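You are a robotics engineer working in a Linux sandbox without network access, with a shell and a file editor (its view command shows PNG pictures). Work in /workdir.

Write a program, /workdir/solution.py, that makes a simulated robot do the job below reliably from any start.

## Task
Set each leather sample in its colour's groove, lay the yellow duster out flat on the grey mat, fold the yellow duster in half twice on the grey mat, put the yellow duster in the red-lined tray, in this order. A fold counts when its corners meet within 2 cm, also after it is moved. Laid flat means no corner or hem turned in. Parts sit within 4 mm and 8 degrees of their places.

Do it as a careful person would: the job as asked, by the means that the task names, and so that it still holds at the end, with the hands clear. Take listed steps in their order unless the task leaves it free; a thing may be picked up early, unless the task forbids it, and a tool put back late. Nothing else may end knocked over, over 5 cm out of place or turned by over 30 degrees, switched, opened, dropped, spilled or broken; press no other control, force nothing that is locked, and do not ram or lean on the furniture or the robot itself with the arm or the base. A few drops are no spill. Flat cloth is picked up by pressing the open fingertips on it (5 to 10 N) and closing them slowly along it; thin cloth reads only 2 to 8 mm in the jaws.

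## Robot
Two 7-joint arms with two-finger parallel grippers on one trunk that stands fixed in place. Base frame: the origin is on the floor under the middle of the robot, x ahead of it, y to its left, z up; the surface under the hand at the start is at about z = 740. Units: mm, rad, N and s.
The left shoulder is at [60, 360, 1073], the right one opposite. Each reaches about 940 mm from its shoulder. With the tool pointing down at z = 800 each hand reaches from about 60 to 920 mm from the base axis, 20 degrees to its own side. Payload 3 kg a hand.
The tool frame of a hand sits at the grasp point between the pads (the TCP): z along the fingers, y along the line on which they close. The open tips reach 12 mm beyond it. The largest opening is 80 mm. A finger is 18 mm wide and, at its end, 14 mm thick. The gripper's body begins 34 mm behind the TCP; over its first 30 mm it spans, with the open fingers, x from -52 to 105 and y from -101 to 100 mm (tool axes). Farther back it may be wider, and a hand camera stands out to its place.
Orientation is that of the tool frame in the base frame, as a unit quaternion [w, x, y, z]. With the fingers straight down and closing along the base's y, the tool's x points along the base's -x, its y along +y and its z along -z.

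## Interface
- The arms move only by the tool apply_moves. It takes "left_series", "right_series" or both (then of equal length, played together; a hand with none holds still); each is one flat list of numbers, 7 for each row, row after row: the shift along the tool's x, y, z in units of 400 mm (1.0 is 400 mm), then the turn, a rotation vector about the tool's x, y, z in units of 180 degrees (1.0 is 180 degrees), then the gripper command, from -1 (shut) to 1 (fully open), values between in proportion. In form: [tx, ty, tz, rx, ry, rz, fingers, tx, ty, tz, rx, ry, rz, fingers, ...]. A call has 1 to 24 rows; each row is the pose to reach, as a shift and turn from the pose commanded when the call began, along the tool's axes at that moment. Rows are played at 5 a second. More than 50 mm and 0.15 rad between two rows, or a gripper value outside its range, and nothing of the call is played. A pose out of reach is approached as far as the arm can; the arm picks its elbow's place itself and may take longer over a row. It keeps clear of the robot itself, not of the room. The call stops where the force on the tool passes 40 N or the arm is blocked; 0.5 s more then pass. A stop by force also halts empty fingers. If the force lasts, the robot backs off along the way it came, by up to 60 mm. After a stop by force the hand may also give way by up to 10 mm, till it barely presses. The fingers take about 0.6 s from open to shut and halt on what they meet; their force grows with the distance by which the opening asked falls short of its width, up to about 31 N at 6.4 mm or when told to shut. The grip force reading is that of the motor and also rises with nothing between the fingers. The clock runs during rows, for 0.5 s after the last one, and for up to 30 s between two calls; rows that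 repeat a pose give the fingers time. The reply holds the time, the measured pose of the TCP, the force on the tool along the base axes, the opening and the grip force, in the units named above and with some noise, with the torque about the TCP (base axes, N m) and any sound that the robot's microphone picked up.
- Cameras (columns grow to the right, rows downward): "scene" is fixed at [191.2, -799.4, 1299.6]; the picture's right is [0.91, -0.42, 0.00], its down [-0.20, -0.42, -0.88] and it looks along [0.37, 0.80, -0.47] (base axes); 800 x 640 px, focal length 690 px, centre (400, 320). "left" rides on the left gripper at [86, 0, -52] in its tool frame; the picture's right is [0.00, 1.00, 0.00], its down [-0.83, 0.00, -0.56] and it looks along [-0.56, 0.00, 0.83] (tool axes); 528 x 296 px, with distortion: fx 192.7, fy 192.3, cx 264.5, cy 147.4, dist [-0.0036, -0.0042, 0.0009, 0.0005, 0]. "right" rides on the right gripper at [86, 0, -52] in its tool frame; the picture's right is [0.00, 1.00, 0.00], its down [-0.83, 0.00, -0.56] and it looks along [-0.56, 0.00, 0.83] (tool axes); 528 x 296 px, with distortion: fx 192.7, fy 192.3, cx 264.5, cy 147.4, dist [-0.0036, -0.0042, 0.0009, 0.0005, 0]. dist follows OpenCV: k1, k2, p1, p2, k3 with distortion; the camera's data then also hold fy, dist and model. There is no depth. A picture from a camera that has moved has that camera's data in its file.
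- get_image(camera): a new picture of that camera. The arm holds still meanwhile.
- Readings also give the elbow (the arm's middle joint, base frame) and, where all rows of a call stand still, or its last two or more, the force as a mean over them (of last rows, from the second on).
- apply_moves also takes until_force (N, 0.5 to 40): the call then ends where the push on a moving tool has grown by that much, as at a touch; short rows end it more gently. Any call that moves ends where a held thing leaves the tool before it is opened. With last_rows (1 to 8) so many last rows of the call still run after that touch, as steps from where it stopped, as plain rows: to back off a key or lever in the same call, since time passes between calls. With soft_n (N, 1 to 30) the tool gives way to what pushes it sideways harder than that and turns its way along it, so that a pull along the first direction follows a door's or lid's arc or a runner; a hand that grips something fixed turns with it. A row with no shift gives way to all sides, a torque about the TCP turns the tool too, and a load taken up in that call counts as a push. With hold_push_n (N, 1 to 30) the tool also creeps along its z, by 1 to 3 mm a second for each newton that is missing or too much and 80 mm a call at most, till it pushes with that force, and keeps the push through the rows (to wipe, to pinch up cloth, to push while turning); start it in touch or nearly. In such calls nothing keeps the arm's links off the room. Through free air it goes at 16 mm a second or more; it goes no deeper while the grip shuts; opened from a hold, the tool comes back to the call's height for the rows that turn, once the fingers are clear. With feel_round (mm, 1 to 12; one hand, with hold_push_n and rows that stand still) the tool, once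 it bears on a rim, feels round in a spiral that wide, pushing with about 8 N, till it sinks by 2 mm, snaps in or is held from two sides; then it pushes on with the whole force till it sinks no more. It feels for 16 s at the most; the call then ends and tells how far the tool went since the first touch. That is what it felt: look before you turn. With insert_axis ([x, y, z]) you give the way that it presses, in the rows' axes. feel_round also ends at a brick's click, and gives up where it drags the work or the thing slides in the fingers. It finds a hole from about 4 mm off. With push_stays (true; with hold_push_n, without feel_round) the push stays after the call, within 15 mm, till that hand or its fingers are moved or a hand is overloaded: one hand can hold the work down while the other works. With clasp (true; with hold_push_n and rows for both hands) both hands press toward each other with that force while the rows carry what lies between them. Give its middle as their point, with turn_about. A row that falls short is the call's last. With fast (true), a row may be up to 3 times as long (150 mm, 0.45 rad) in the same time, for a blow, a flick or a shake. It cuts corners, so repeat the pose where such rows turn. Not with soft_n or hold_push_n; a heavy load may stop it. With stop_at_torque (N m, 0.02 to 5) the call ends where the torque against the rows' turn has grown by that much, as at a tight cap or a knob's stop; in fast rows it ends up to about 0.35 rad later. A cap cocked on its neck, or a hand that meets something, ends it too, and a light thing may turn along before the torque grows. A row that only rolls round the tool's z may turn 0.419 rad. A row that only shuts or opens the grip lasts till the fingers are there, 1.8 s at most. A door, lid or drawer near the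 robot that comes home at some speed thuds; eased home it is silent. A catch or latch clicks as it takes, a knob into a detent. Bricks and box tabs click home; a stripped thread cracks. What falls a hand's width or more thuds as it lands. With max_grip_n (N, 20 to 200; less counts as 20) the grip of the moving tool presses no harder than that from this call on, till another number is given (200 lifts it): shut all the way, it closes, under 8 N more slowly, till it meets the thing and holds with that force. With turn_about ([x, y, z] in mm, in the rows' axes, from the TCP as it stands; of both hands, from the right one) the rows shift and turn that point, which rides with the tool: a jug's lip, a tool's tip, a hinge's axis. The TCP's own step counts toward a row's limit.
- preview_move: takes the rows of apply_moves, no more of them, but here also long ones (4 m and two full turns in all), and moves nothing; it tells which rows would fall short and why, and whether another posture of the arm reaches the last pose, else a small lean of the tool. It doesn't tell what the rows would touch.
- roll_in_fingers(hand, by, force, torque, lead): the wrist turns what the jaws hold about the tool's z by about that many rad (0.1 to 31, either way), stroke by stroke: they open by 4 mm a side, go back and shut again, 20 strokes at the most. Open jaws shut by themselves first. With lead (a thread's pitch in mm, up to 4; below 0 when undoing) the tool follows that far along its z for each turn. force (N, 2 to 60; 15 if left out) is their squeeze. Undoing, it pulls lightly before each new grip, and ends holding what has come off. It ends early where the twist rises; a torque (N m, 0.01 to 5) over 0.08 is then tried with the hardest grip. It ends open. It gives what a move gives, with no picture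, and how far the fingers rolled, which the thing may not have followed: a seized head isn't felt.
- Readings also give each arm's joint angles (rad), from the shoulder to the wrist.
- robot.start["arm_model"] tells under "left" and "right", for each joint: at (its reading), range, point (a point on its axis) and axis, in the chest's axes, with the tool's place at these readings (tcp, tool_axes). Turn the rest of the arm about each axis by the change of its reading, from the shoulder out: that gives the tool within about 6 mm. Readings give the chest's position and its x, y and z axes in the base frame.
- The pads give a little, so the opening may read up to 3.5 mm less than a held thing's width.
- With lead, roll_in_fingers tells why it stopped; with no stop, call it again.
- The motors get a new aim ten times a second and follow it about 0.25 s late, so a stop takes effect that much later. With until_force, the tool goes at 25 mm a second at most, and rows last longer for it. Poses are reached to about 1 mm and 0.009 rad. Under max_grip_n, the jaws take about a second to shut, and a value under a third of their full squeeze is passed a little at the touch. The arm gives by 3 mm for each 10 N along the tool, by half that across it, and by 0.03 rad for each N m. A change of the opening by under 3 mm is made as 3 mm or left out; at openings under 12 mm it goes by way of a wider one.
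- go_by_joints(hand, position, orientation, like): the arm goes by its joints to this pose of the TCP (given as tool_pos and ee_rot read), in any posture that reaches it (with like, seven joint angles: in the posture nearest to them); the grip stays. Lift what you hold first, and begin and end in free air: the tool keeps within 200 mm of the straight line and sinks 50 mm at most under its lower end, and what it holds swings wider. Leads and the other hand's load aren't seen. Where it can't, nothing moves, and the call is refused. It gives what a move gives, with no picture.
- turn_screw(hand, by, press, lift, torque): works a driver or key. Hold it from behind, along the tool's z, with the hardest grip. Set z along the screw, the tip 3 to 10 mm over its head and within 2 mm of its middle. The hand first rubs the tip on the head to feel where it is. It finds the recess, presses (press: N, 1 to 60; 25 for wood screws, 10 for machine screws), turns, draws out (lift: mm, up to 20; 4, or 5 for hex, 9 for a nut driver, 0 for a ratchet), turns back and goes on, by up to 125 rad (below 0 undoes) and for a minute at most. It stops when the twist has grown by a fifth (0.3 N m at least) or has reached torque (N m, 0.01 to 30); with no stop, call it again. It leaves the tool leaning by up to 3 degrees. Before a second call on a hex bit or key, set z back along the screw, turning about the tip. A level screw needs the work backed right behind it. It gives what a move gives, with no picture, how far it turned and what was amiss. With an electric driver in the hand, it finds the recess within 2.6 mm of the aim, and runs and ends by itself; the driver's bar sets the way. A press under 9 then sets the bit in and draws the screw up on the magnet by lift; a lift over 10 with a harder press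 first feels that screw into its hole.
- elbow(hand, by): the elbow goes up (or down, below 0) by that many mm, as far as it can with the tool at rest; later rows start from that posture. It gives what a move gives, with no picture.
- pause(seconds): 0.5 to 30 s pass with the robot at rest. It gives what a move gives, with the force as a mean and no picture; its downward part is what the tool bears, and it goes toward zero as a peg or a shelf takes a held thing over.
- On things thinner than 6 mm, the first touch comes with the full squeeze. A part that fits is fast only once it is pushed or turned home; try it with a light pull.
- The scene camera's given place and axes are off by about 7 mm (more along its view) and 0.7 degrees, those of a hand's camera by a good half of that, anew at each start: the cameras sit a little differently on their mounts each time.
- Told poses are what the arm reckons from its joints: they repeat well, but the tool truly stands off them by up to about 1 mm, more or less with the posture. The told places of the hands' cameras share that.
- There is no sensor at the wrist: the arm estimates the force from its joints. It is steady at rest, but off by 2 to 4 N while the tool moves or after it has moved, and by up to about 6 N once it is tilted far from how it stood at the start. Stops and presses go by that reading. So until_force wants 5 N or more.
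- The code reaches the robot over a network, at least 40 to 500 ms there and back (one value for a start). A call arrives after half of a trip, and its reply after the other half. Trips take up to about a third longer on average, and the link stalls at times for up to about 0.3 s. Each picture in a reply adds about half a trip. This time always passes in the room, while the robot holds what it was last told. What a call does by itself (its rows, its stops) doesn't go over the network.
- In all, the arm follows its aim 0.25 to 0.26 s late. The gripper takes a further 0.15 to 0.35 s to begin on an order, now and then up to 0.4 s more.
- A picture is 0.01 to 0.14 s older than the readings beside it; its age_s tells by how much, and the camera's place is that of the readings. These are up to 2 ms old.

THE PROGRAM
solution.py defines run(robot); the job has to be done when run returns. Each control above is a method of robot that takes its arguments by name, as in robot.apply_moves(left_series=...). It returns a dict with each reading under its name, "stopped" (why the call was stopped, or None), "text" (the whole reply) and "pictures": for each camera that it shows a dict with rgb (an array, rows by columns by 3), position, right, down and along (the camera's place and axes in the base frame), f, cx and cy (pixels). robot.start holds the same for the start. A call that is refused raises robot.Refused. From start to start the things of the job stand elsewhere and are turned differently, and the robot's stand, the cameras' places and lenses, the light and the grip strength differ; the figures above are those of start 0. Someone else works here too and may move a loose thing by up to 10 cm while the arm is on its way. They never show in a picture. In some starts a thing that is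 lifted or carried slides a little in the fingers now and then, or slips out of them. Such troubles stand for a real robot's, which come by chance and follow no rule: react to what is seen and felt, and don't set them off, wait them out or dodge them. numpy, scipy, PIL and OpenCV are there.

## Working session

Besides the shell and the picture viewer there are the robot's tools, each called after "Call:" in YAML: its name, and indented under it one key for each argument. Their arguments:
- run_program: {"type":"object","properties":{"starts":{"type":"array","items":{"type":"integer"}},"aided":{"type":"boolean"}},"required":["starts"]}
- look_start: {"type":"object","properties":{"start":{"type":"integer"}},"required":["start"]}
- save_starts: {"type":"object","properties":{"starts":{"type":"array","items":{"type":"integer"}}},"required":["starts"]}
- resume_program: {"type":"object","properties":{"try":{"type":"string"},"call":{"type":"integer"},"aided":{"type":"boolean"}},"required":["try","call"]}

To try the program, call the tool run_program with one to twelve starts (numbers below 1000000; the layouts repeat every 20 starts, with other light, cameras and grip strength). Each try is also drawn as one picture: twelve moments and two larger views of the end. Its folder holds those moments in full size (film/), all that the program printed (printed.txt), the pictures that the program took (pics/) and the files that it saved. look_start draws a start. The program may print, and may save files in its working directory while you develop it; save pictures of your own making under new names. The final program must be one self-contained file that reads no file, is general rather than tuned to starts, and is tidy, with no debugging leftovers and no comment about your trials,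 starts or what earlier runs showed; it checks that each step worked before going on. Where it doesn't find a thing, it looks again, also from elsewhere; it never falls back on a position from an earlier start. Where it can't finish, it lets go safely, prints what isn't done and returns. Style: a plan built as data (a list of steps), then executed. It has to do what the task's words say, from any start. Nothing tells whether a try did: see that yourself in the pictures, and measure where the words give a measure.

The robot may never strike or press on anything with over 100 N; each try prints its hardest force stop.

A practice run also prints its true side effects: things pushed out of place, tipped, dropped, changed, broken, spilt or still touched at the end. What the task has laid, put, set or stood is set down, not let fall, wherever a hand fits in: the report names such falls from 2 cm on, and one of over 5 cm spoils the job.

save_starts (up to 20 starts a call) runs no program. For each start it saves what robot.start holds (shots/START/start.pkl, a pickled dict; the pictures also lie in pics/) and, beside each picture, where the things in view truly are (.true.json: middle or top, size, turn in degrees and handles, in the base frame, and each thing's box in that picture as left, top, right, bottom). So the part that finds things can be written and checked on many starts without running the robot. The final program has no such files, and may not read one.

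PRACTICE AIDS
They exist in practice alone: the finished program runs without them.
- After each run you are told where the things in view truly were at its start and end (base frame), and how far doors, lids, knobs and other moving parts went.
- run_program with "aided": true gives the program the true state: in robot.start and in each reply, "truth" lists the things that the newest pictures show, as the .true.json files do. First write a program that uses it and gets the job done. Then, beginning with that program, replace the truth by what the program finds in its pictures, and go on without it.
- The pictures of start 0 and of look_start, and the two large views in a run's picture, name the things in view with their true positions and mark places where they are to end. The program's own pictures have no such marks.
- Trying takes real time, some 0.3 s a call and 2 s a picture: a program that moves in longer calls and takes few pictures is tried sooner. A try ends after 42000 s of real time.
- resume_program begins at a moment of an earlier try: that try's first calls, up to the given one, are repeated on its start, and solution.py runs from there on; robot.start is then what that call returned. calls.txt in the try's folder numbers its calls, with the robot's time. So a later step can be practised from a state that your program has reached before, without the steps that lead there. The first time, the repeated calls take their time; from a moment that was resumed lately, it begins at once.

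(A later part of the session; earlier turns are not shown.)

```bash
cd /workdir/src; cat cloth.py
```

```text
# ---------------------------------------------------------------- the duster: grips and strokes

HANDS = (("left", 1), ("right", -1))


class ClothHands:
    """The ways in which the hands look at, take, lay down and smooth the duster."""

    SEARCH_SPOTS = ((150, 280), (0, 0), (-60, 280), (100, -200), (220, 420))

    def __init__(self, site):
        self.site, self.arms = site, site.arms
        self.spot = None    # where the duster is thought to be

    def holds(self, side):
        return self.arms.grip[side] < 8 and self.arms.width(side) > 0.7

    def look_down(self, spot, distance, side="left"):
        """A view of the spot from as nearly straight above as the arm reaches."""
        site = self.site
        poses = [vantage(at(spot, site.table), distance, site.mat[2], pitch, 44) for pitch in range(23, -18, -5)]
        site.travel(side, next((pose for pose in poses if within_reach(side, pose)), poses[-1]), 90)
        return self.arms.look(side)

    def survey(self, distance=430):
        """The duster's whole outline, seen from above with the hands out of the way."""
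        site, arms = self.site, self.arms
        arms.move({"right": site.aside("right"), "left": site.aside("left")[:1]})
        arms.untwist("right")
        for spot in [self.spot] * (self.spot is not None) + [site.point(*spot) for spot in self.SEARCH_SPOTS]:
            for _ in range(3):
                outline = trace_duster(self.look_down(spot, distance), site.table + 4)
                if outline is None:
                    break
                centred = length(outline.middle - spot[:2]) < distance / 5
                spot = outline.middle
                if outline.whole and centred:
                    self.spot = spot
                    dbg_cloth(self, outline)  #DBG
                    return outline
                distance += 0 if outline.whole or not centred else 70
        raise Hitch("the yellow duster is not found")

    def glance(self, side, spot):
        """The outline as far as this hand sees it while the other one holds on to the duster."""
        outline = trace_duster(self.look_down(spot, 400, side), self.site.table + 4)
        if outline is None or not any(map(self.holds, SIDES)):
            raise Hitch("the duster is not where it was laid")
        dbg_cloth(self, outline)  #DBG
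        return outline

    def fingers_fit(self, spot, turn, opening):
        """Whether fingertips set down round the spot stay off the tray and the board."""
        site = self.site
        across = np.linspace(-1, 1, 9) * (opening / 2 + 14)
        tips = placed([(x, y) for x in (-9, 9) for y in across], np.r_[spot[:2], turn[0]])
        return min(square_distance(local(tips, site.tray), TRAY_HALF_SIZE).min(),
                   square_distance(local(tips, site.board), BOARD_HALF_SIZE).min()) > 4

    def can_pinch(self, side, spot, turn, opening=44):
        return within_reach(side, To(at(spot, self.site.table + 100), turn)) and self.fingers_fit(spot, turn, opening)

    def press(self, side, spot, turn, opening, hover=50):
        """Sets the fingertips on the cloth at the spot. Returns the TCP's place at the touch."""
        site, arms = self.site, self.arms
        if not self.fingers_fit(spot, turn, opening):
            raise Hitch("the tray or the board is in the fingers' way")
        spot = spot[:2] - TIP * attitude(turn)[:2, 2]
        level = site.contact[side] + 9 * math.sin(math.radians(abs(turn[1])))
        site.travel(side, To(at(spot, level + 12), turn, opening), hover + TIP)
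        return arms.touch(side, spot, turn, level - 4, level + 8)

    def pinch(self, side, spot, turn, opening=44, drift=(0, 0), hover=50):
        """Presses the open fingertips on the cloth and shuts them slowly along it; drift steers where they meet."""
        self.press(side, spot, turn, opening, hover)
        return self.gather(side, turn, opening, drift)

    def gather(self, side, turn, opening, drift=(0, 0)):
        start = self.arms.pos(side) - (0, 0, 1)
        print('z%.1f' % (start[2] + 1 - self.site.contact[side]), end=' ')  #DBG
        widths = list(np.linspace(opening, 10, 1 + round((opening - 10) / 4))[1:]) + [10, 10, 0, 0, 0, 0]
        rises = [0] * (len(widths) - 4) + [3, 6, 8, 9]
        rub = 0.6 * attitude(turn)[:, 0]
        self.arms.go(side, *(To(start + at(drift, 0) * (opening - width) / 2 + rub * (-1) ** i + (0, 0, rise), turn, width)
                             for i, (width, rise) in enumerate(zip(widths, rises))))
        print('w%.1f' % self.arms.width(side), end=' ')  #DBG
        return self.holds(side)

    def catch(self, side, spot, turn, inward, opening=44, drift=0.0, hover=50):
        """Pinches the cloth at the spot or, failing that, farther inward."""
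        for depth, share in ((0, drift), (16, 0), (30, 0)):
            there = spot + depth * inward
            if self.fingers_fit(there, turn, opening) and self.pinch(side, there, turn, opening, share * inward, hover):
                return
        raise Hitch("the fingers did not catch the cloth")

    @staticmethod
    def across(along, natural):
        """The turn at which the fingers shut across a direction; of the two ways round, the one nearer to natural."""
        return natural + wrap(bearing(along) - natural, 180), 0, 0

    def corner_grasp(self, corner, edge, natural):
        """The spot and the turn for taking a corner by one of its edges, with one fingertip beside the cloth."""
        along, turn = corner.hems[edge], self.across(corner.hems[edge], natural)
        spots = [corner.tip + inset * along + 12 * corner.inward(edge) for inset in (16, 21, 26, 31)]
        return next((spot for spot in spots if self.fingers_fit(spot, turn, 44)), spots[0]), turn

    def take_corner(self, side, corner, edge, natural):
        self.catch(side, *self.corner_grasp(corner, edge, natural), corner.inward(edge), drift=0.75)

    def release(self, side):
        here = self.arms.pos(side)
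        self.arms.go(side, To(grip=20), To(grip=50), To(here + (0, 0, 1), grip=60), To(here + (0, 0, 70)), step=20)

    def pair(self, frame, x, z, span, grip=None, pitch=0.0, lean=0.0):
        """Both hands facing each other, span apart across the frame's x axis, toward which their wrists lean."""
        return {side: To(at(placed(vec(x, sign * span / 2), frame), self.site.table + z),
                         leaning((frame[2] - sign * 90, pitch, 0), heading(frame[2]), lean), grip) for side, sign in HANDS}

    def both(self, *pairs, step):
        self.arms.move({side: [pair[side] for pair in pairs] for side in SIDES}, step)

    def between_hands(self):
        """The frame of pair() that the hands stand in, and their span."""
        left, right = (self.arms.pos(side)[:2] for side in SIDES)
        return np.r_[(left + right) / 2, wrap(bearing(left - right) - 90)], length(left - right)

    def raise_and_carry(self, frame, x, z, span, pitch=0.0, rise_first=1.0):
        """Lifts what both hands hold and takes it to x of the frame; a share rise_first of the lift comes first."""
        start, _ = self.between_hands()
        goal = np.r_[placed(vec(x, 0), frame), frame[2]]
        count = max(4, math.ceil(abs(goal[2] - start[2]) / 6))
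        low = self.arms.pos("left")[2] - self.site.table
        heights = np.linspace(low + rise_first * (z - low), z, count + 1)
        self.both(*(self.pair(between, 0, height, span, pitch=pitch)
                    for between, height in zip(np.linspace(start, goal, count + 1), heights)), step=24)

    def wipe_off(self, frame, x, span, distance):
        """Opens the fingers while they stroke on by the distance, which smooths the part that they held."""
        way = np.sign(distance)
        self.both(*(self.pair(frame, x + shift, z, span, grip) for shift, z, grip in (
            (2 * way, 23, 15), (4 * way, 23, 40), (0.65 * distance, 21, 60), (distance, 21, 60), (distance, 60, 60))),
            step=10)

    def let_go(self):
        """Lowers whatever the hands hold to just over the table, opens them and raises them."""
        site, arms = self.site, self.arms
        holding = [side for side in SIDES if self.holds(side)]
        if holding:
            shift = site.point(0, 0) - np.mean([arms.pos(side) for side in holding], axis=0)
            shift *= min(arms.pos(side)[2] for side in holding) > site.table + 100
            arms.move({side: [To(at(arms.pos(side) + shift, arms.pos(side)[2])),
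                              To(at(arms.pos(side) + shift, site.table + 45))] for side in holding}, step=25)
        arms.move({side: [To(arms.pos(side) + (0, 0, 4), grip=30), To(grip=60), To(arms.pos(side) + (0, 0, 5))]
                   + site.aside(side)[:1] for side in SIDES}, step=25)


# ---------------------------------------------------------------- the duster: spreading, folding, putting away

class Folder(ClothHands):
    """Lays the duster out flat, folds it twice and puts it in the tray."""

    FAR_LIMIT = 165.0   # how far beyond the mat's middle a low hand may go
    PITCH = -13.0       # keeps the wrists apart when the hands work close together

    def __init__(self, site):
        super().__init__(site)
        self.outline = None     # as last seen; None once the duster has been handled
        self.folds = 0

    def seen(self):
        if self.outline is None:
            self.outline = self.survey(260 if self.folds else 430)
        return self.outline

    def handle(self):
        """The present outline, which is forgotten since the duster is about to be moved."""
        outline, self.outline = self.seen(), None
        return outline

    def find_tray(self):
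        site = self.site
        self.arms.move({"right": site.aside("right")})
        for spot in [site.tray] * (site.tray is not None) + [site.point(*spot) for spot in self.SEARCH_SPOTS[2::-1]]:
            for distance in (340, 260, 260):
                pose = spot_tray(self.look_down(spot, distance), site.table)
                if pose is None:
                    break
                if distance < 300 and length(pose[:2] - spot[:2]) < 25:
                    site.tray = pose
                    print('tray', (pose - np.r_[T('red-lined')['centre'][:2], T('red-lined')['yaw'] + 90]).round(1), self.lane() - site.mat)  #DBG
                    return
                spot = pose
        raise Hitch("the red-lined tray is not found")

    def lane(self):
        """The frame along whose x axis the duster is laid: on the mat, and between the board and the tray."""
        site = self.site
        square = np.array([(1, 1), (1, -1), (-1, 1), (-1, -1)])
        right = local(placed(square * BOARD_HALF_SIZE, site.board), site.mat)[:, 1].max() + 168
        left = local(placed(square * TRAY_HALF_SIZE, site.tray), site.mat)[:, 1].min() - 168
        y = np.clip(-0.2 * site.mat[1], right, left) if right < left else (right + left) / 2
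        return np.r_[site.point(0, np.clip(y, -45, 55))[:2], site.mat[2]]

    # ---- from a heap to an open sheet

    def trail(self, heap):
        """Lets the duster hang from one of its tips and lays it down in a line. Returns the way to its tail."""
        site, arms = self.site, self.arms
        for tip in sorted(heap.points, key=lambda point: -length(point - heap.middle)):
            inward = unit(heap.middle - tip)
            spot, turn = tip + 28 * inward, self.across(leftward(inward), -20)
            if self.can_pinch("left", spot, turn):
                break
        else:
            raise Hitch("the duster is out of reach")
        print('tip', dbg_corner(tip), end=' ')  #DBG
        self.catch("left", spot, turn, inward, hover=90)
        here, start, end = arms.pos("left"), site.point(-70, -90, 390), site.point(140, 300, 30)
        while not within_reach("left", To(start, (0, 0, 0))):
            start[:2] += 5 * unit((SHOULDERS["left"] - start)[:2])
        arms.go("left", To(at(here + 0.2 * (start - here), site.table + 200)),
                To(at(here + 0.5 * (start - here), start[2]), (-30, 0, 0)), To(start), To(start + (0, 0, 1)),
                To(at((start + end) / 2, site.table + 230)), To(at(end + 0.08 * (start - end), end[2] + 15)), To(end), step=30)
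        self.spot = site.point(60, 130)
        return unit((start - end)[:2])

    def open_up(self):
        """Finds two corners of one hem by letting the duster hang, since its lowest point is always a corner."""
        site, arms, lane = self.site, self.arms, self.lane()
        tailward = self.trail(self.handle())
        rope = self.glance("right", site.point(0, 20))
        first = rope.corner(rope.farthest(tailward), 45)
        print('A', round(first.angle), np.round(first.runs), round(first.blunt), round(length(first.tip - arms.pos("left")[:2])), dbg_corner(first.tip), end=' ')  #DBG
        if length(first.tip - arms.pos("left")[:2]) < 190:
            raise Hitch("no corner has come free")
        self.take_corner("right", first, int(np.argmax(first.runs)), site.mat[2] + 70)
        self.hang_and_lay(lane, 385, 130, self.PITCH)
        self.release("left")

        sail = self.glance("left", placed(vec(0, 60), lane))
        held = arms.pos("right")[:2]
        second = sail.corner(sail.farthest(-heading(lane[2])), 50)
        print('D', round(second.angle), np.round(second.runs), round(second.blunt), round(length(second.tip - held)), dbg_corner(second.tip), end=' ')  #DBG
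        if length(second.tip - held) < 200:
            raise Hitch("no second corner has come free")
        # Two corners may lie on each other here; with both fingertips on the cloth only the upper one is caught.
        edge = second.edge_toward(held)
        spot = second.tip + 24 * second.hems[edge] + 36 * second.inward(edge)
        yaw = self.across(second.hems[edge], site.mat[2] - 50)[0]
        self.catch("left", spot, (yaw, self.PITCH / 2, 0), second.inward(edge), 40)
        self.lay_out()

    def hang_and_lay(self, frame, widest, end, pitch=0.0):
        """Hangs the duster from both hands, pulls it taut and draws it down on to the mat, to x = end of the frame."""
        start = end - 320
        self.raise_and_carry(frame, start, 295, self.between_hands()[1], rise_first=0.4)
        print('span %.0f' % self.between_hands()[1], end='>')  #DBG
        taut = self.arms.move({side: [pose] for side, pose in self.pair(frame, start, 295, widest).items()}, 4, until_force=6)
        span = self.between_hands()[1] - 4 * taut
        print('%.0f' % span, end=' ')  #DBG
        self.both(self.pair(frame, start, 294, span), self.pair(frame, end - 40, 38, span, pitch=pitch),
                  self.pair(frame, end, 23, span, pitch=pitch), step=22)
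        self.spot = placed(vec(end - 130, 0), frame)
        return span

    def lay_out(self):
        """Lays down the duster, held by the corners of a hem."""
        lane, end = self.lane(), self.FAR_LIMIT - 40
        self.wipe_off(lane, end, self.hang_and_lay(lane, 264, end), 40)

    # ---- from an open sheet to a flat one

    def is_flat(self):
        outline = self.seen()
        corners = outline.box_corners().values()
        return (outline.cover > 0.95 and outline.box()[1].min() > DUSTER_SIDE - 8 and outline.dent() < 11
                and all(corner.flaw < 8 for corner in corners) and on_mat(outline.points, self.site.mat).max() < 15)

    def smooth(self, hem, pull):
        """Strokes the corners of a hem down with the shut fingertips, and draws the sheet on by them along the lane."""
        site, arms, lane = self.site, self.arms, self.lane()
        turns = {side: hem.turn(sign) for side, sign in HANDS}
        spots = {}
        for side, sign in HANDS:
            choice = [hem.ends[side].tip - inset * sign * hem.along - 11 * hem.outward for inset in range(9, 40, 3)]
            spots[side] = next((spot for spot in choice if self.fingers_fit(spot, turns[side], 0)), choice[-1])
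        arms.move({side: [To(at(spots[side] - 20 * sign * hem.along - 36 * hem.outward, site.contact[side] + rise), turns[side], 0)
                          for rise in (60, 12)] for side, sign in HANDS})
        arms.move({side: [To(at(spots[side] - 16 * sign * hem.along - 30 * hem.outward, site.contact[side] + 5)),
                          To(at(spots[side], site.contact[side] + 4.5))] for side, sign in HANDS}, step=6)
        starts = {side: arms.touch(side, spots[side], turns[side], site.contact[side] - 4, site.contact[side] + 8)
                  for side in SIDES}
        middle = local((hem.ends["left"].tip + hem.ends["right"].tip) / 2, lane)
        shift = placed(vec(pull, np.clip(-middle[1], -abs(pull) / 3, abs(pull) / 3)), vec(0, 0, lane[2]))
        ends = {side: starts[side] + at(shift + 2 * sign * hem.along, -0.5) for side, sign in HANDS}
        arms.move({side: [To(starts[side] - (0, 0, 0.5)), To(ends[side]), To(ends[side] + (0, 0, 6)), To(ends[side] + (0, 0, 60))]
                   for side in SIDES}, step=10)

    def grasps(self, hem):
        """For each hand, the corner of the hem, the edge to take it by and the yaw to come near."""
        return {side: (hem.ends[side], hem.ends[side].edge_toward(hem.ends[side].tip - sign * hem.along), hem.turn(sign)[0])
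                for side, sign in HANDS}

    def lay_again(self, hem):
        """Takes the sheet up by the corners of a hem and lays it down afresh."""
        site = self.site
        self.handle()
        self.arms.move({side: [To(site.clear_of_leaflet(at(hem.ends[side].tip, site.table + 90)), hem.turn(sign), 44)]
                        for side, sign in HANDS})
        for side, grasp in self.grasps(hem).items():
            self.take_corner(side, *grasp)
        self.lay_out()

    def spread(self):
        """Brings the duster one stage nearer to lying flat."""
        self.folds = 0
        if self.site.tray is None:
            self.find_tray()
        outline = self.seen()
        hems = outline.hems()
        # The far hem is the one that was held last: if that did not make the sheet flat, another one is better.
        flaws = {place: hem.flaw + 5 * (place == "far") for place, hem in hems.items()
                 if all(self.can_pinch(side, *self.corner_grasp(*grasp)) for side, grasp in self.grasps(hem).items())}
        place = min(flaws, key=flaws.get, default=None)
        print('flaws', {k: round(v) for k, v in flaws.items()}, end=' ')  #DBG
        if outline.cover < 0.58 or place is None or flaws[place] > 70:
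            self.open_up()
        else:
            self.lay_again(hems[place])
        outline = self.seen()
        near = outline.hems()["near"]
        if outline.cover > 0.88 and near.flaw < 30 and abs(local(outline.middle, self.lane())[1]) < 15:
            self.handle()
            self.smooth(near, -np.clip(185 + min(local(end.tip, self.site.mat)[0] for end in near.ends.values()), 2, 45))
            self.smooth(self.handle().hems()["far"], 4)

    # ---- folding

    def fold_first(self):
        """Lifts the sheet by the middles of its side hems and lays it down doubled, the lower layer a little longer."""
        site, outline, lane = self.site, self.handle(), self.lane()
        corners = outline.box_corners()
        middles = {side: outline.nearest((corners[1, sign].tip + corners[-1, sign].tip) / 2) for side, sign in HANDS}
        along = unit(middles["left"] - middles["right"])
        turns = {side: (bearing(along) - 90 - sign * 90, 0, 0) for side, sign in HANDS}
        self.arms.move({side: [To(at(middles[side], site.table + 90), turns[side], 46)] for side in SIDES})
        for side, sign in HANDS:
            self.catch(side, middles[side] - 18 * sign * along + self.OVERLAP / 2 * leftward(along), turns[side], -sign * along, 46)
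        span = self.between_hands()[1] - 1
        self.raise_and_carry(lane, -150, 165, span)
        self.both(self.pair(lane, -150, 164, span), self.pair(lane, -10, 38, span), self.pair(lane, 35, 23, span), step=15)
        self.wipe_off(lane, 35, span, 45)
        self.spot, self.folds = placed(vec(-25, 0), lane), 1

    OVERLAP = 7.0

    def take_lower_hem(self, hem, inward):
        """Takes the lower of two hems that lie on each other; the upper one, which a pinch would catch, is slid back."""
        arms, turn = self.arms, (bearing(inward), 0, 0)
        touched = self.press("left", hem + 14 * inward, turn, 44)
        level, slid = touched[2], touched + at(17 * inward, -1)
        arms.go("left", To(touched - (0, 0, 1)), To(slid), To(slid + (0, 0, 7)), step=4)
        arms.go("left", To(at(hem - 12 * inward, level + 6)), To(at(hem - 12 * inward, level + 0.3)),
                To(at(hem + 2 * inward, level + 0.3)), step=5)
        arms.touch("left", hem + 2 * inward, turn, level - 6, level + 5)
        if not self.gather("left", turn, 44):
            raise Hitch("the fingers did not catch the lower hem")
        arms.go("left", To(arms.pos("left") + (0, 0, 6), (turn[0], self.PITCH, 0)), step=10)

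    def fold_second(self):
        """Lifts the strip by the middles of its long edges, turns it and lays it down doubled."""
        site, outline, lane = self.site, self.handle(), self.lane()
        corners = outline.box_corners()
        hem, crease = (outline.nearest((corners[way, 1].tip + corners[way, -1].tip) / 2) for way in (-1, 1))
        across = unit(crease - hem)
        hem, crease = (spot - 3 * leftward(across) for spot in (hem, crease))
        turn = (bearing(across) + 180, self.PITCH, 0)
        self.arms.move({"left": [To(at(hem - 40 * across, site.table + 110), (bearing(across), 0, 0), 44)],
                        "right": [To(at(crease - 250 * leftward(across), site.table + 160), turn, 44)]})
        self.take_lower_hem(hem, across)
        self.arms.look("left", 'hem'); dbg_cloth(self)  #DBG
        self.catch("right", crease - 7 * across, turn, -across, hover=40)
        span = self.between_hands()[1] - 2
        self.raise_and_carry(lane, -130, 165, span, self.PITCH)
        self.lay_folded(lane, span, (-130, 164, 0), (10, 41, 0), (75, 24, 0))
        self.spot, self.folds = placed(vec(10, 0), lane), 2

    def lay_folded(self, frame, span, *way):
        """Draws the hanging duster down along the way of (x, z, lean), and lets go of it with a short stroke onward."""
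        self.both(*(self.pair(frame, x, z, span, None, self.PITCH, lean) for x, z, lean in way), step=14)
        x, z, lean = way[-1]
        self.both(*(self.pair(frame, x + shift, z + rise, span, grip, self.PITCH, lean)
                    for shift, rise, grip in ((0, 0, 15), (2, 0, 38), (12, 1, 38), (14, 50, 38))), step=10)
        self.both(self.pair(frame, x + 40, z + 120, span + 160), step=40)

    def take_packet(self, opening):
        """Takes the folded duster by both ends of its last crease. Returns the crease's frame and the hands' span."""
        arms = self.arms
        ends, along, outward = self.handle().hems()["far"]
        crease = np.r_[(ends["left"].tip + ends["right"].tip) / 2, bearing(outward)]
        span = length(ends["left"].tip - ends["right"].tip) - 30
        # The outer fingers, a little lower than the inner ones, push the crease up into the jaws.
        grasps = self.pair(crease, 8 - opening / 2, 70, span, opening, self.PITCH, 3)
        arms.move({side: [pose._replace(pos=pose.pos + at(90 * sign * along, 60)), pose]
                   for (side, sign), pose in zip(HANDS, grasps.values())})
        starts = {side: self.press(side, pose.pos + TIP * attitude(pose.turn)[:, 2], pose.turn, opening) - (0, 0, 1)
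                  for side, pose in grasps.items()}
        scoop = [(0.47 * (opening - width), 0, width) for width in np.linspace(opening, 10, 10)[1:]]
        scoop += [(0.47 * opening, rise, 0) for rise in (2, 4, 5, 6, 7)]
        # The crease is then stood up, and the jaws slide down it to hold the inner layers too.
        back = 0.47 * opening + 10
        slide = [(back, 14, 0), (back, 19, 0), (back, 20, 20), (back, 19, 20), (back, 18, 20), (back, 11, 20), (back, 5, 20)]
        slide += [(back, rise, 0) for rise in (4, 5, 6, 7, 8, 9)]
        for stroke in (scoop, slide):
            arms.move({side: [To(starts[side] + at(-shift * outward, rise), grip=width) for shift, rise, width in stroke]
                       for side in SIDES})
            print('regrasp', arms.width("left"), arms.width("right"), end=' ')  #DBG
            self.arms.look("left", 'regrasp'); self.arms.look("right", 'regrasp'); dbg_cloth(self)  #DBG
        if not all(map(self.holds, SIDES)):
            raise Hitch("the fingers did not catch the folded duster")
        return crease, span

    def put_away(self):
        """Lifts the folded duster off the mat and lays it in the tray; leaning wrists keep the arms off the trunk."""
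        site = self.site
        self.find_tray()
        self.outline = None
        crease, span = self.take_packet(44)
        self.both(self.pair(crease, -90, 100, span, None, self.PITCH), self.pair(crease, -100, 175, span, None, self.PITCH, 25),
                  self.pair(site.tray, -84, 170, span, None, self.PITCH, 25), step=22)
        self.arms.look("left", 'hang'); dbg_cloth(self); scene(self.arms, 'hang'); print(self.arms.width("left"), self.arms.width("right"))  #DBG
        self.lay_folded(site.tray, span, (-82, 135, 25), (8, 48, 14), (40, 28, 8))
        self.spot = site.tray[:2]
```

```bash
cd /workdir/src; cat shape.py site.py debug.py xr.py x5.py x2.py x9.py build.sh b.sh
```

```text
# ---------------------------------------------------------------- seeing: duster and tray

DUSTER_SIDE = 298.0
TRAY_HALF_SIZE, TRAY_WALL, TRAY_FLOOR, TRAY_HEIGHT = 100.0, 6.0, 4.0, 24.0


class Corner(namedtuple("Corner", "tip hems runs blunt")):
    """A corner of an outline: the ways of its two edges, how far each runs straight, and how much its tip lacks."""

    @property
    def angle(self):
        return math.degrees(math.acos(np.clip(self.hems[0] @ self.hems[1], -1, 1)))

    @property
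    def flaw(self):
        """How much, roughly in mm, it differs from a square corner that lies flat."""
        return self.blunt + max(abs(self.angle - 90) - 5, 0) / 2

    def edge_toward(self, point):
        """Which of the two edges leads toward the point."""
        return int(np.argmax(np.array(self.hems) @ (point[:2] - self.tip)))

    def inward(self, edge):
        """The direction from that edge into the cloth."""
        return leftward(self.hems[edge]) * (1 if edge == 0 else -1)


class Hem(namedtuple("Hem", "ends along outward")):
    """A side of the sheet: the corner for each hand, the way from the right one to the left one, and the way out."""

    @property
    def flaw(self):
        """How much, roughly in mm, it differs from a whole hem that lies flat."""
        left, right = self.ends["left"], self.ends["right"]
        return left.flaw + right.flaw + max(DUSTER_SIDE - 6 - length(left.tip - right.tip), 0) / 1.5

    def turn(self, sign):
        """The turn of the left (sign 1) or right (-1) hand at which it faces the other along the hem."""
        return wrap(bearing(self.along) - 90) - sign * 90, 0, 0


class Outline:
    """The duster's silhouette from above, as points 2 mm apart, counter-clockwise."""

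    SPACING = 2.0

    def __init__(self, border, whole):
        walked = np.r_[0, np.cumsum(np.linalg.norm(np.diff(border, axis=0, append=border[:1]), axis=1))]
        steps = np.arange(0, walked[-1], self.SPACING)
        self.points = np.stack([np.interp(steps, walked[:-1], border[:, i]) for i in (0, 1)], -1)
        self.whole = whole
        moments = cv2.moments(self.points.astype(np.float32))
        self.middle = vec(moments["m10"], moments["m01"]) / moments["m00"]
        self.cover = moments["m00"] / DUSTER_SIDE ** 2

    def farthest(self, direction):
        return self.points[np.argmax(self.points @ direction[:2])]

    def nearest(self, point):
        return self.points[np.argmin(np.linalg.norm(self.points - point[:2], axis=1))]

    def corner(self, near, reach=60.0):
        """The corner at the outline's point nearest to near, from lines along the next reach mm on both sides."""
        index = np.argmin(np.linalg.norm(self.points - near[:2], axis=1))
        lines, runs = [], []
        for sense in (1, -1):
            ahead = np.roll(self.points, -index, axis=0)[::sense][:len(self.points) // 2]
            part = ahead[min(5, len(ahead) - 3):round(reach / self.SPACING)]
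            way = np.linalg.svd(part - part.mean(0))[2][0]
            lines.append((part.mean(0), way * np.sign(way @ (part[-1] - part[0]))))
            runs.append(self.straight_run(ahead[3:]))
        (first, first_way), (second, second_way) = lines
        tip = self.points[index]
        if abs(first_way @ second_way) < 0.8:
            tip = first + first_way * ((second - first) @ leftward(second_way)) / (first_way @ leftward(second_way))
        return Corner(tip, (first_way, second_way), runs, np.linalg.norm(self.points - tip, axis=1).min())

    @staticmethod
    def straight_run(points):
        """How far the points follow a nearly straight line from the first."""
        run = 0.0
        for count in range(6, len(points), 3):
            chord = points[count] - points[0]
            if np.abs((points[:count] - points[0]) @ leftward(unit(chord))).max() > 3 + length(chord) / 25:
                break
            run = length(chord)
        return run

    def box(self):
        """The pose, within 45 degrees of the base's axes, and the size of the tightest rectangle round the outline."""
        yaw = wrap(cv2.minAreaRect(self.points.astype(np.float32))[2], 90)
        own = local(self.points, vec(0, 0, yaw))
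        return np.r_[placed((own.max(0) + own.min(0)) / 2, vec(0, 0, yaw)), yaw], np.ptp(own, axis=0)

    def box_corners(self):
        """The outline's corners by their place: {(x sign, y sign): Corner}."""
        yaw = self.box()[0][2]
        return {signs: self.corner(self.farthest(placed(signs, vec(0, 0, yaw))), 80)
                for signs in ((1, 1), (-1, 1), (-1, -1), (1, -1))}

    def hems(self):
        """The outline's sides by their place; at the left and right ones, that side's hand has the far corner."""
        corners, hems = self.box_corners(), {}
        for place, left, right in (("far", (1, 1), (1, -1)), ("near", (-1, 1), (-1, -1)),
                                   ("left", (1, 1), (-1, 1)), ("right", (-1, -1), (1, -1))):
            way = corners[left].tip - corners[right].tip
            along = way / max(length(way), 1e-6)
            hems[place] = Hem({"left": corners[left], "right": corners[right]}, along,
                              leftward(along) * (-1 if place == "far" else 1))
        return hems

    def dent(self):
        """How far the outline strays from the straight lines between its four corners."""
        tips = np.array([corner.tip for corner in self.box_corners().values()], np.float32)
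        return max(abs(cv2.pointPolygonTest(tips, tuple(point), True)) for point in self.points[::3])


def trace_duster(view, z):
    """The outline of the duster in a view, taken at the level z, or None."""
    plan = Plan(view, view.eye, 1200, z, 1.5)
    _, red, yellow = np.moveaxis(tones(plan.rgb), -1, 0)
    strength = np.where(plan.seen & (red > -0.15), yellow - 1.5 * np.maximum(red, 0.1), 0)
    labels, count = ndimage.label(ndimage.binary_opening(strength > 0.36, iterations=2))
    sizes = np.bincount(labels.ravel())[1:] * plan.scale ** 2
    if count == 0 or sizes.max() < 3000:
        return None
    cloth = ndimage.binary_fill_holes(labels == 1 + np.argmax(sizes))
    cloth = ndimage.binary_dilation(cloth, iterations=4, mask=strength > 0.36)
    # On the dark mat the true edge lies where the colour is half way, which is farther in.
    shine = plan.rgb[..., :2].mean(-1) - plan.rgb[..., 2]
    cloth &= (shine > 0.5 * ndimage.maximum_filter(shine, 7)) | ndimage.binary_erosion(cloth, iterations=3)
    border = max(cv2.findContours(cloth.astype(np.uint8), cv2.RETR_EXTERNAL, cv2.CHAIN_APPROX_NONE)[0], key=len)
    border = ndimage.gaussian_filter1d(plan.point(border[:, 0, ::-1]), 1.0, axis=0, mode="wrap")
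    return Outline(border, plan.seen[ndimage.binary_dilation(cloth, iterations=3)].all())


def spot_tray(view, table):
    """The pose of the tray with the red lining, or None."""
    plan = Plan(view, view.eye, 1200, table + TRAY_FLOOR, 2.5)
    light, red, yellow = np.moveaxis(tones(plan.rgb), -1, 0)
    lining = plan.seen & (red > 0.38) & (yellow < red - 0.05) & (light < view.white() - 0.7)

    def shape(points):
        distance = square_distance(points, TRAY_HALF_SIZE - TRAY_WALL)
        return share((distance < 0) & (distance > -20)) - share((distance > 0) & (distance < 12))

    pose, score = plan.peak(*plan.match(lining, shape, 160, range(-45, 45, 2)))
    spot_tray.info = score  #DBG
    return pose if score > 0.4 else None


# ---------------------------------------------------------------- the workplace

class Site:
    """The arms, and what is known of the table that they work on."""

    SURVEY_SPOTS = ((540, 0), (620, 150), (620, -150), (420, 150), (420, -150))

    def __init__(self, robot):
        self.arms = Arms(robot)
        self.table = 740.0
        self.mat = None
        self.leaflet = None
        self.board = None
        self.tray = None
        self.contact = {}       # each hand's TCP height when its fingertips touch the mat

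    def point(self, x, y, z=None):
        """A point given in the mat's frame, with its height over the table."""
        return at(placed(vec(x, y), self.mat), self.table + (MAT_THICKNESS if z is None else z))

    def aside(self, side):
        """The way of a hand up and out to its own side."""
        here = self.arms.pos(side)
        rest = vec(400, (450 if side == "left" else -450) + (0 if self.mat is None else self.mat[1] / 2), self.table + 260)
        return [To(at(here, max(here[2], self.table + 130))), To(rest, (0, 0, 0))]

    def get_bearings(self):
        """Finds the mat, feels its height with each hand, and calibrates each hand's camera on its edges."""
        arms, poses = self.arms, []
        for side, other, sign in (("left", "right", -1), ("right", "left", 1)):
            arms.move({other: self.aside(other), side: [To(at(arms.pos(side), self.table + 300), grip=44)]})
            if self.mat is None:
                self.mat = self.search_mat(side)
            views = []
            for x, y, distance, yaw, pitch in ((0, 0, 450, 0, 23), (0, 0, 340, 90, 23), (70, 0, 300, 165, 23),
                                               (90, 20, 210, 90, 0), (110, 0, 210, 0, 0)):
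                arms.go(side, vantage(self.point(x, sign * y), distance, sign * yaw, pitch))
                views.append(arms.look(side))
            arms.gain[side] = grey_gain(views[0], self.mat, self.point(0, 0)[2])
            self.feel_mat(side)
            views = [View(view.picture, np.zeros(6), arms.gain[side]) for view in views]
            try:
                pose, arms.mount[side] = calibrate(views, self.mat, self.contact[side] - TIP)
            except Hitch:
                self.mat = None
                raise
            poses.append(pose)
            self.mat = np.mean(poses, axis=0)
            print(side, arms.mount[side].round(1), self.contact[side], end=" ")  #DBG
        self.table = np.mean(list(self.contact.values())) - TIP - MAT_THICKNESS

    def search_mat(self, side):
        for spot in self.SURVEY_SPOTS:
            self.arms.go(side, vantage(at(spot, self.table), 470, 0))
            pose = spot_mat(self.arms.look(side), self.table + MAT_THICKNESS)
            if pose is not None:
                return pose
        raise Hitch("the grey mat is not found")

    def feel_mat(self, side):
        spot, level = self.point(0, 40), self.table + MAT_THICKNESS + TIP
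        self.arms.go(side, To(at(spot, level + 40), (0, 0, 0)), To(at(spot, level + 12)))
        self.contact[side] = self.arms.touch(side, spot, (0, 0, 0), level - 12, level + 6)[2]
        self.arms.go(side, To(at(spot, level + 100)))

    def clearance(self, pos, turn):
        """How far the hand's body stays in front of the leaflet at this pose."""
        if self.leaflet is None:
            return math.inf
        body = [(x, sign * y, -34) for x, y in ((-52, 25), (-30, 101), (30, 101), (108, 25)) for sign in (-1, 1)]
        points = pos + np.array(body) @ attitude(turn).T
        own = local(points, self.leaflet)
        gaps = LEAFLET_SLOPE * (points[:, 2] - self.table) - own[:, 0]
        return gaps.min() if np.abs(own[:, 1]).min() < LEAFLET_HALF_WIDTH + 20 else math.inf

    def clear_of_leaflet(self, pos):
        """The position, moved away from the leaflet as far as an upright hand needs to turn freely."""
        if self.leaflet is None:
            return pos
        lack = local(pos, self.leaflet)[0] + 128 - LEAFLET_SLOPE * (pos[2] + 34 - self.table)
        return pos - max(lack, 0) * at(heading(self.leaflet[2]), 0)

    def travel(self, side, pose, height):
        """Takes a hand to the pose, rising to that height over the table first, and keeps it off the leaflet."""
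        here = self.arms.pos(side)
        raised = at(here, max(here[2], self.table + height))
        over = at(pose.pos, max(pose.pos[2], self.table + height))
        self.arms.go(side, To(raised), To(self.clear_of_leaflet(raised)),
                     pose._replace(pos=self.clear_of_leaflet(over)), To(over), pose)
        if pose.pos[2] > self.table + 130:
            self.arms.untwist(side)


# ---------------------------------------------------------------- DEBUG
import pickle, sys, base64, traceback, time as _time
_T0 = _time.time()
np.set_printoptions(precision=2, suppress=True, linewidth=200)
_look, _move = Arms.look, Arms.move
DBG = {'n': 0, 'truth': {}, 'tag': None}
def _note(r):
    for t in (r.get('truth') or []): DBG['truth'][t['name']] = t
def look(self, side, tag=None):
    r = self.robot.get_image(camera=side); _note(r)
    p = r['pictures'][side]; d = dict(p)
    d['reading'] = {k: v for k, v in self.reading.items() if k not in ('pictures', 'text', 'truth')}
    d['truth'] = r.get('truth'); d['mount'] = self.mount[side]; d['gain'] = self.gain[side]; d['side'] = side; d['grip'] = self.grip[side]
    f = sys._getframe(1)
    while f.f_code.co_name in ('look_from', 'look_down', 'survey', 'glance', 'seen', 'handle'): f = f.f_back
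    name = '%03d_%s_%s' % (DBG['n'], side[0], tag or f.f_code.co_name.strip('<>')); DBG['n'] += 1
    pickle.dump(d, open(name + '.pkl', 'wb'))
    v = View(p, self.mount[side], self.gain[side]); v.name = name
    return v
def move(self, ways, *a, **k):
    try:
        r = _move(self, ways, *a, **k)
        for sd, w in ways.items():
            p = [x.pos for x in w if x.pos is not None]
            if not r and p and length(p[-1] - self.pos(sd)) > 12: print('SHORT', sd, sys._getframe(2).f_code.co_name, p[-1].round(), self.pos(sd).round(), self.reading['text'][:0])
        return r
    except Hitch as e:
        f = sys._getframe(1); st = []
        while f and len(st) < 4: st.append(f'{f.f_code.co_name}:{f.f_lineno}'); f = f.f_back
        print('STOP', self.reading['time_s'], st, str(e)[:110]); raise
    finally:
        _note(self.reading)
Arms.look, Arms.move = look, move
def T(name):
    for k, t in DBG['truth'].items():
        if k.startswith(name): return t
NAMES = ('tan', 'black', 'red l', 'teal', 'brown', 'silver', 'pink')
def tpose(n):
    t = T(NAMES[n]); return t and np.r_[placed(vec(-4.1, 0), vec(*t['centre'][:2], t['yaw'])), t['yaw']]
def dbg_board():
    B = T('grooved'); bp = vec(*B['centre'][:2], B['yaw'])
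    for n in range(7):
        t = T(NAMES[n])
        if t: print(NAMES[n][:3], (local(tpose(n), bp) - (GROOVE_APEXES[n], 0)).round(1), wrap(t['yaw'] - B['yaw']), t['tilt'], t['foot_top_z'][1] - B['foot_top_z'][1], end=' | ')
    print()
def ckpt(tag, *objs):
    a = objs[0].arms; a.wait()
    skip = ('arms', 'site', 'robot', 'reading', 'sorter')
    st = [{k: (('Board', tuple(v)) if isinstance(v, Board) else v) for k, v in vars(o).items() if k not in skip} for o in (a,) + objs]
    pickle.dump({'t': a.reading['time_s'], 'st': st, 'pos': np.r_[a.pos('left'), a.pos('right')], 'only': False}, open(f'ck_{tag}.state', 'wb'))
def restore(blob, *objs):
    a = objs[0].arms; a.wait()
    for c in pickle.loads(base64.b64decode(blob)):
        if length(c['pos'] - np.r_[a.pos('left'), a.pos('right')]) < 1.0 or c['only']:
            for o, s in zip((a,) + objs, c['st']):
                for k, v in s.items(): setattr(o, k, Board(*v[1]) if isinstance(v, tuple) and len(v) and isinstance(v[0], str) and v[0] == 'Board' else v)
            return
def dbg_corner(tip):
    c = np.array(T('yellow')['own_corners']); d = np.linalg.norm(c[:, :2] - tip, axis=1)
    return '#%d:%.0f' % (d.argmin(), d.min())
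def dbg_cloth(f, o=None):
    t = T('yellow'); c = np.array(t['own_corners'])
    g = sorted(round(length(c[i] - c[j])) for i, j in ((0, 3), (1, 2), (0, 1), (2, 3), (0, 2), (1, 3)))
    s = '[%d t%.0f open %.2f' % (DBG['n'] - 1, f.arms.reading['time_s'], t['lies_open'])
    if o is not None:
        s += ' cov %.2f' % o.cover
        if o.cover > 0.7 or f.folds: s += ' box %d %d@%d,%d dent %.0f fl %s' % (*o.box()[1], *local(o.box()[0], f.site.mat), o.dent(), ' '.join('%.0f' % k.flaw for k in o.box_corners().values()))
    if t['lies_open'] > 0.9 or f.folds: s += ' z ' + ' '.join('%d' % (z - 742) for z in c[:, 2])
    if f.folds: s += ' gaps ' + ' '.join(map(str, g[:2] if g[-1] > 200 else g))
    print(s + ']')
def quick(robot):
    _note(robot.start)
    site = Site(robot); fo = Folder(site)
    site.arms.move({s: site.aside(s) for s in SIDES}); site.arms.go('left', vantage(vec(540, 100, 740), 470, 0, grip=44)); v = site.arms.look('left')
    m = T('grey mat'); site.mat = vec(*m['top'][:2], wrap(m['yaw'], 90)); site.contact = {'left': 754.1, 'right': 754.1}
    site.arms.gain['left'] = grey_gain(v, site.mat, 742)
    B = T('grooved'); site.board = vec(*B['centre'][:2], B['yaw']); t = T('red-lined'); site.tray = vec(*t['centre'][:2], wrap(t['yaw'], 90))
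    return site, fo
def scene(a, tag):
    r = a.robot.get_image(camera='scene'); _note(r); cv2.imwrite('sc_%s.png' % tag, np.asarray(r['pictures']['scene']['rgb'])[..., ::-1])
    c = np.array(T('yellow')['own_corners']); s = [x for x in SIDES if a.grip[x] < 8]
    if s: print(tag, 'drop', (a.pos(s[0])[2] - c[:, 2]).round(), 'dist', np.linalg.norm(c - a.pos(s[0]), axis=1).round())
def resume(robot, folds):
    _note(robot.start)
    site = Site(robot); fo = Folder(site); a = site.arms
    for s in SIDES: a.mount[s], a.gain[s] = map(np.array, CAL[s])
    a.look('left')
    m = T('grey mat'); site.mat = vec(*m['top'][:2], wrap(m['yaw'], 90)); site.contact = {'left': 754.3, 'right': 754.3}
    B = T('grooved'); site.board = vec(*B['centre'][:2], B['yaw']); t = T('red-lined'); site.tray = vec(*t['centre'][:2], wrap(t['yaw'], 90))
    fo.folds = folds; fo.spot = np.array(T('yellow')['own_corners']).mean(0)[:2]
    return site, fo, a
def snap(fo, tag, side='left'):
    fo.arms.look(side, tag); dbg_cloth(fo); scene(fo.arms, tag)
def gaps():
    c = np.array(T('yellow')['own_corners']); return sorted(round(length(c[i] - c[j])) for i, j in ((0, 3), (1, 2), (0, 1), (2, 3), (0, 2), (1, 3)))
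def rel():
    c = np.array(T('yellow')['own_corners']); print('   rel', (c - c.mean(0)).round().astype(int).tolist())
def snap(fo, tag, side='left', sc=False):
    fo.arms.look(side, tag); print(tag, end=' '); dbg_cloth(fo)
    if sc: scene(fo.arms, tag)
def run(robot):
  try:
    _note(robot.start)
    site = Site(robot); fo = Folder(site)
    site.get_bearings()
    B = T('grooved'); site.board = vec(*B['centre'][:2], B['yaw'])
    try:
        for n in range(6):
            try:
                if fo.is_flat(): break
                fo.spread()
            except Hitch as e:
                print('HITCH', e); fo.outline = None; fo.let_go()
        if fo.is_flat() or fo.seen().cover > 0.93:
            print('FLAT', fo.is_flat()); fo.fold_first(); fo.fold_second(); fo.seen(); fo.put_away(); fo.seen()
    except Hitch as e: print('HITCH', e); fo.let_go()
  except Exception as e: print(traceback.format_exc()[-400:])
  print(site.arms.reading['time_s'], round(_time.time() - _T0))
def run(robot):
    _note(robot.start)
    site = Site(robot); so = Sorter(site)
    site.get_bearings(); print('mat err', site.mat[:2] - T('grey mat')['top'][:2], site.table)
    for n in range(14):
        if so.seated(7): break
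        try: so.set_next()
        except Hitch as e:
            print('HITCH', e); so.let_go()
        ckpt(f's{n}', site, so)
    dbg_board()
    print(site.arms.reading['time_s'], _time.time() - _T0)
    site.arms.move({s: site.aside(s) for s in SIDES}); ckpt('done', site, so)
def run(robot):
  try:
    site, fo, a = resume(robot, 2)
    fo.put_away(); fo.seen(); rel(); scene(a, 'end')
    c = np.array(T('yellow')['own_corners']); print(local(c, site.tray).round().tolist())
  except Exception as e: print(traceback.format_exc()[-400:])
  print(robot.pause(seconds=0.5)['time_s'], round(_time.time() - _T0))
#!/bin/bash
cd /workdir/src; cat "$@" > ../solution.py; python3 -m py_compile ../solution.py && echo built
#!/bin/bash
cd /workdir/src; ./build.sh core.py sight.py board.py site.py samples.py shape.py cloth.py debug.py state.py xr.py "$@"
```

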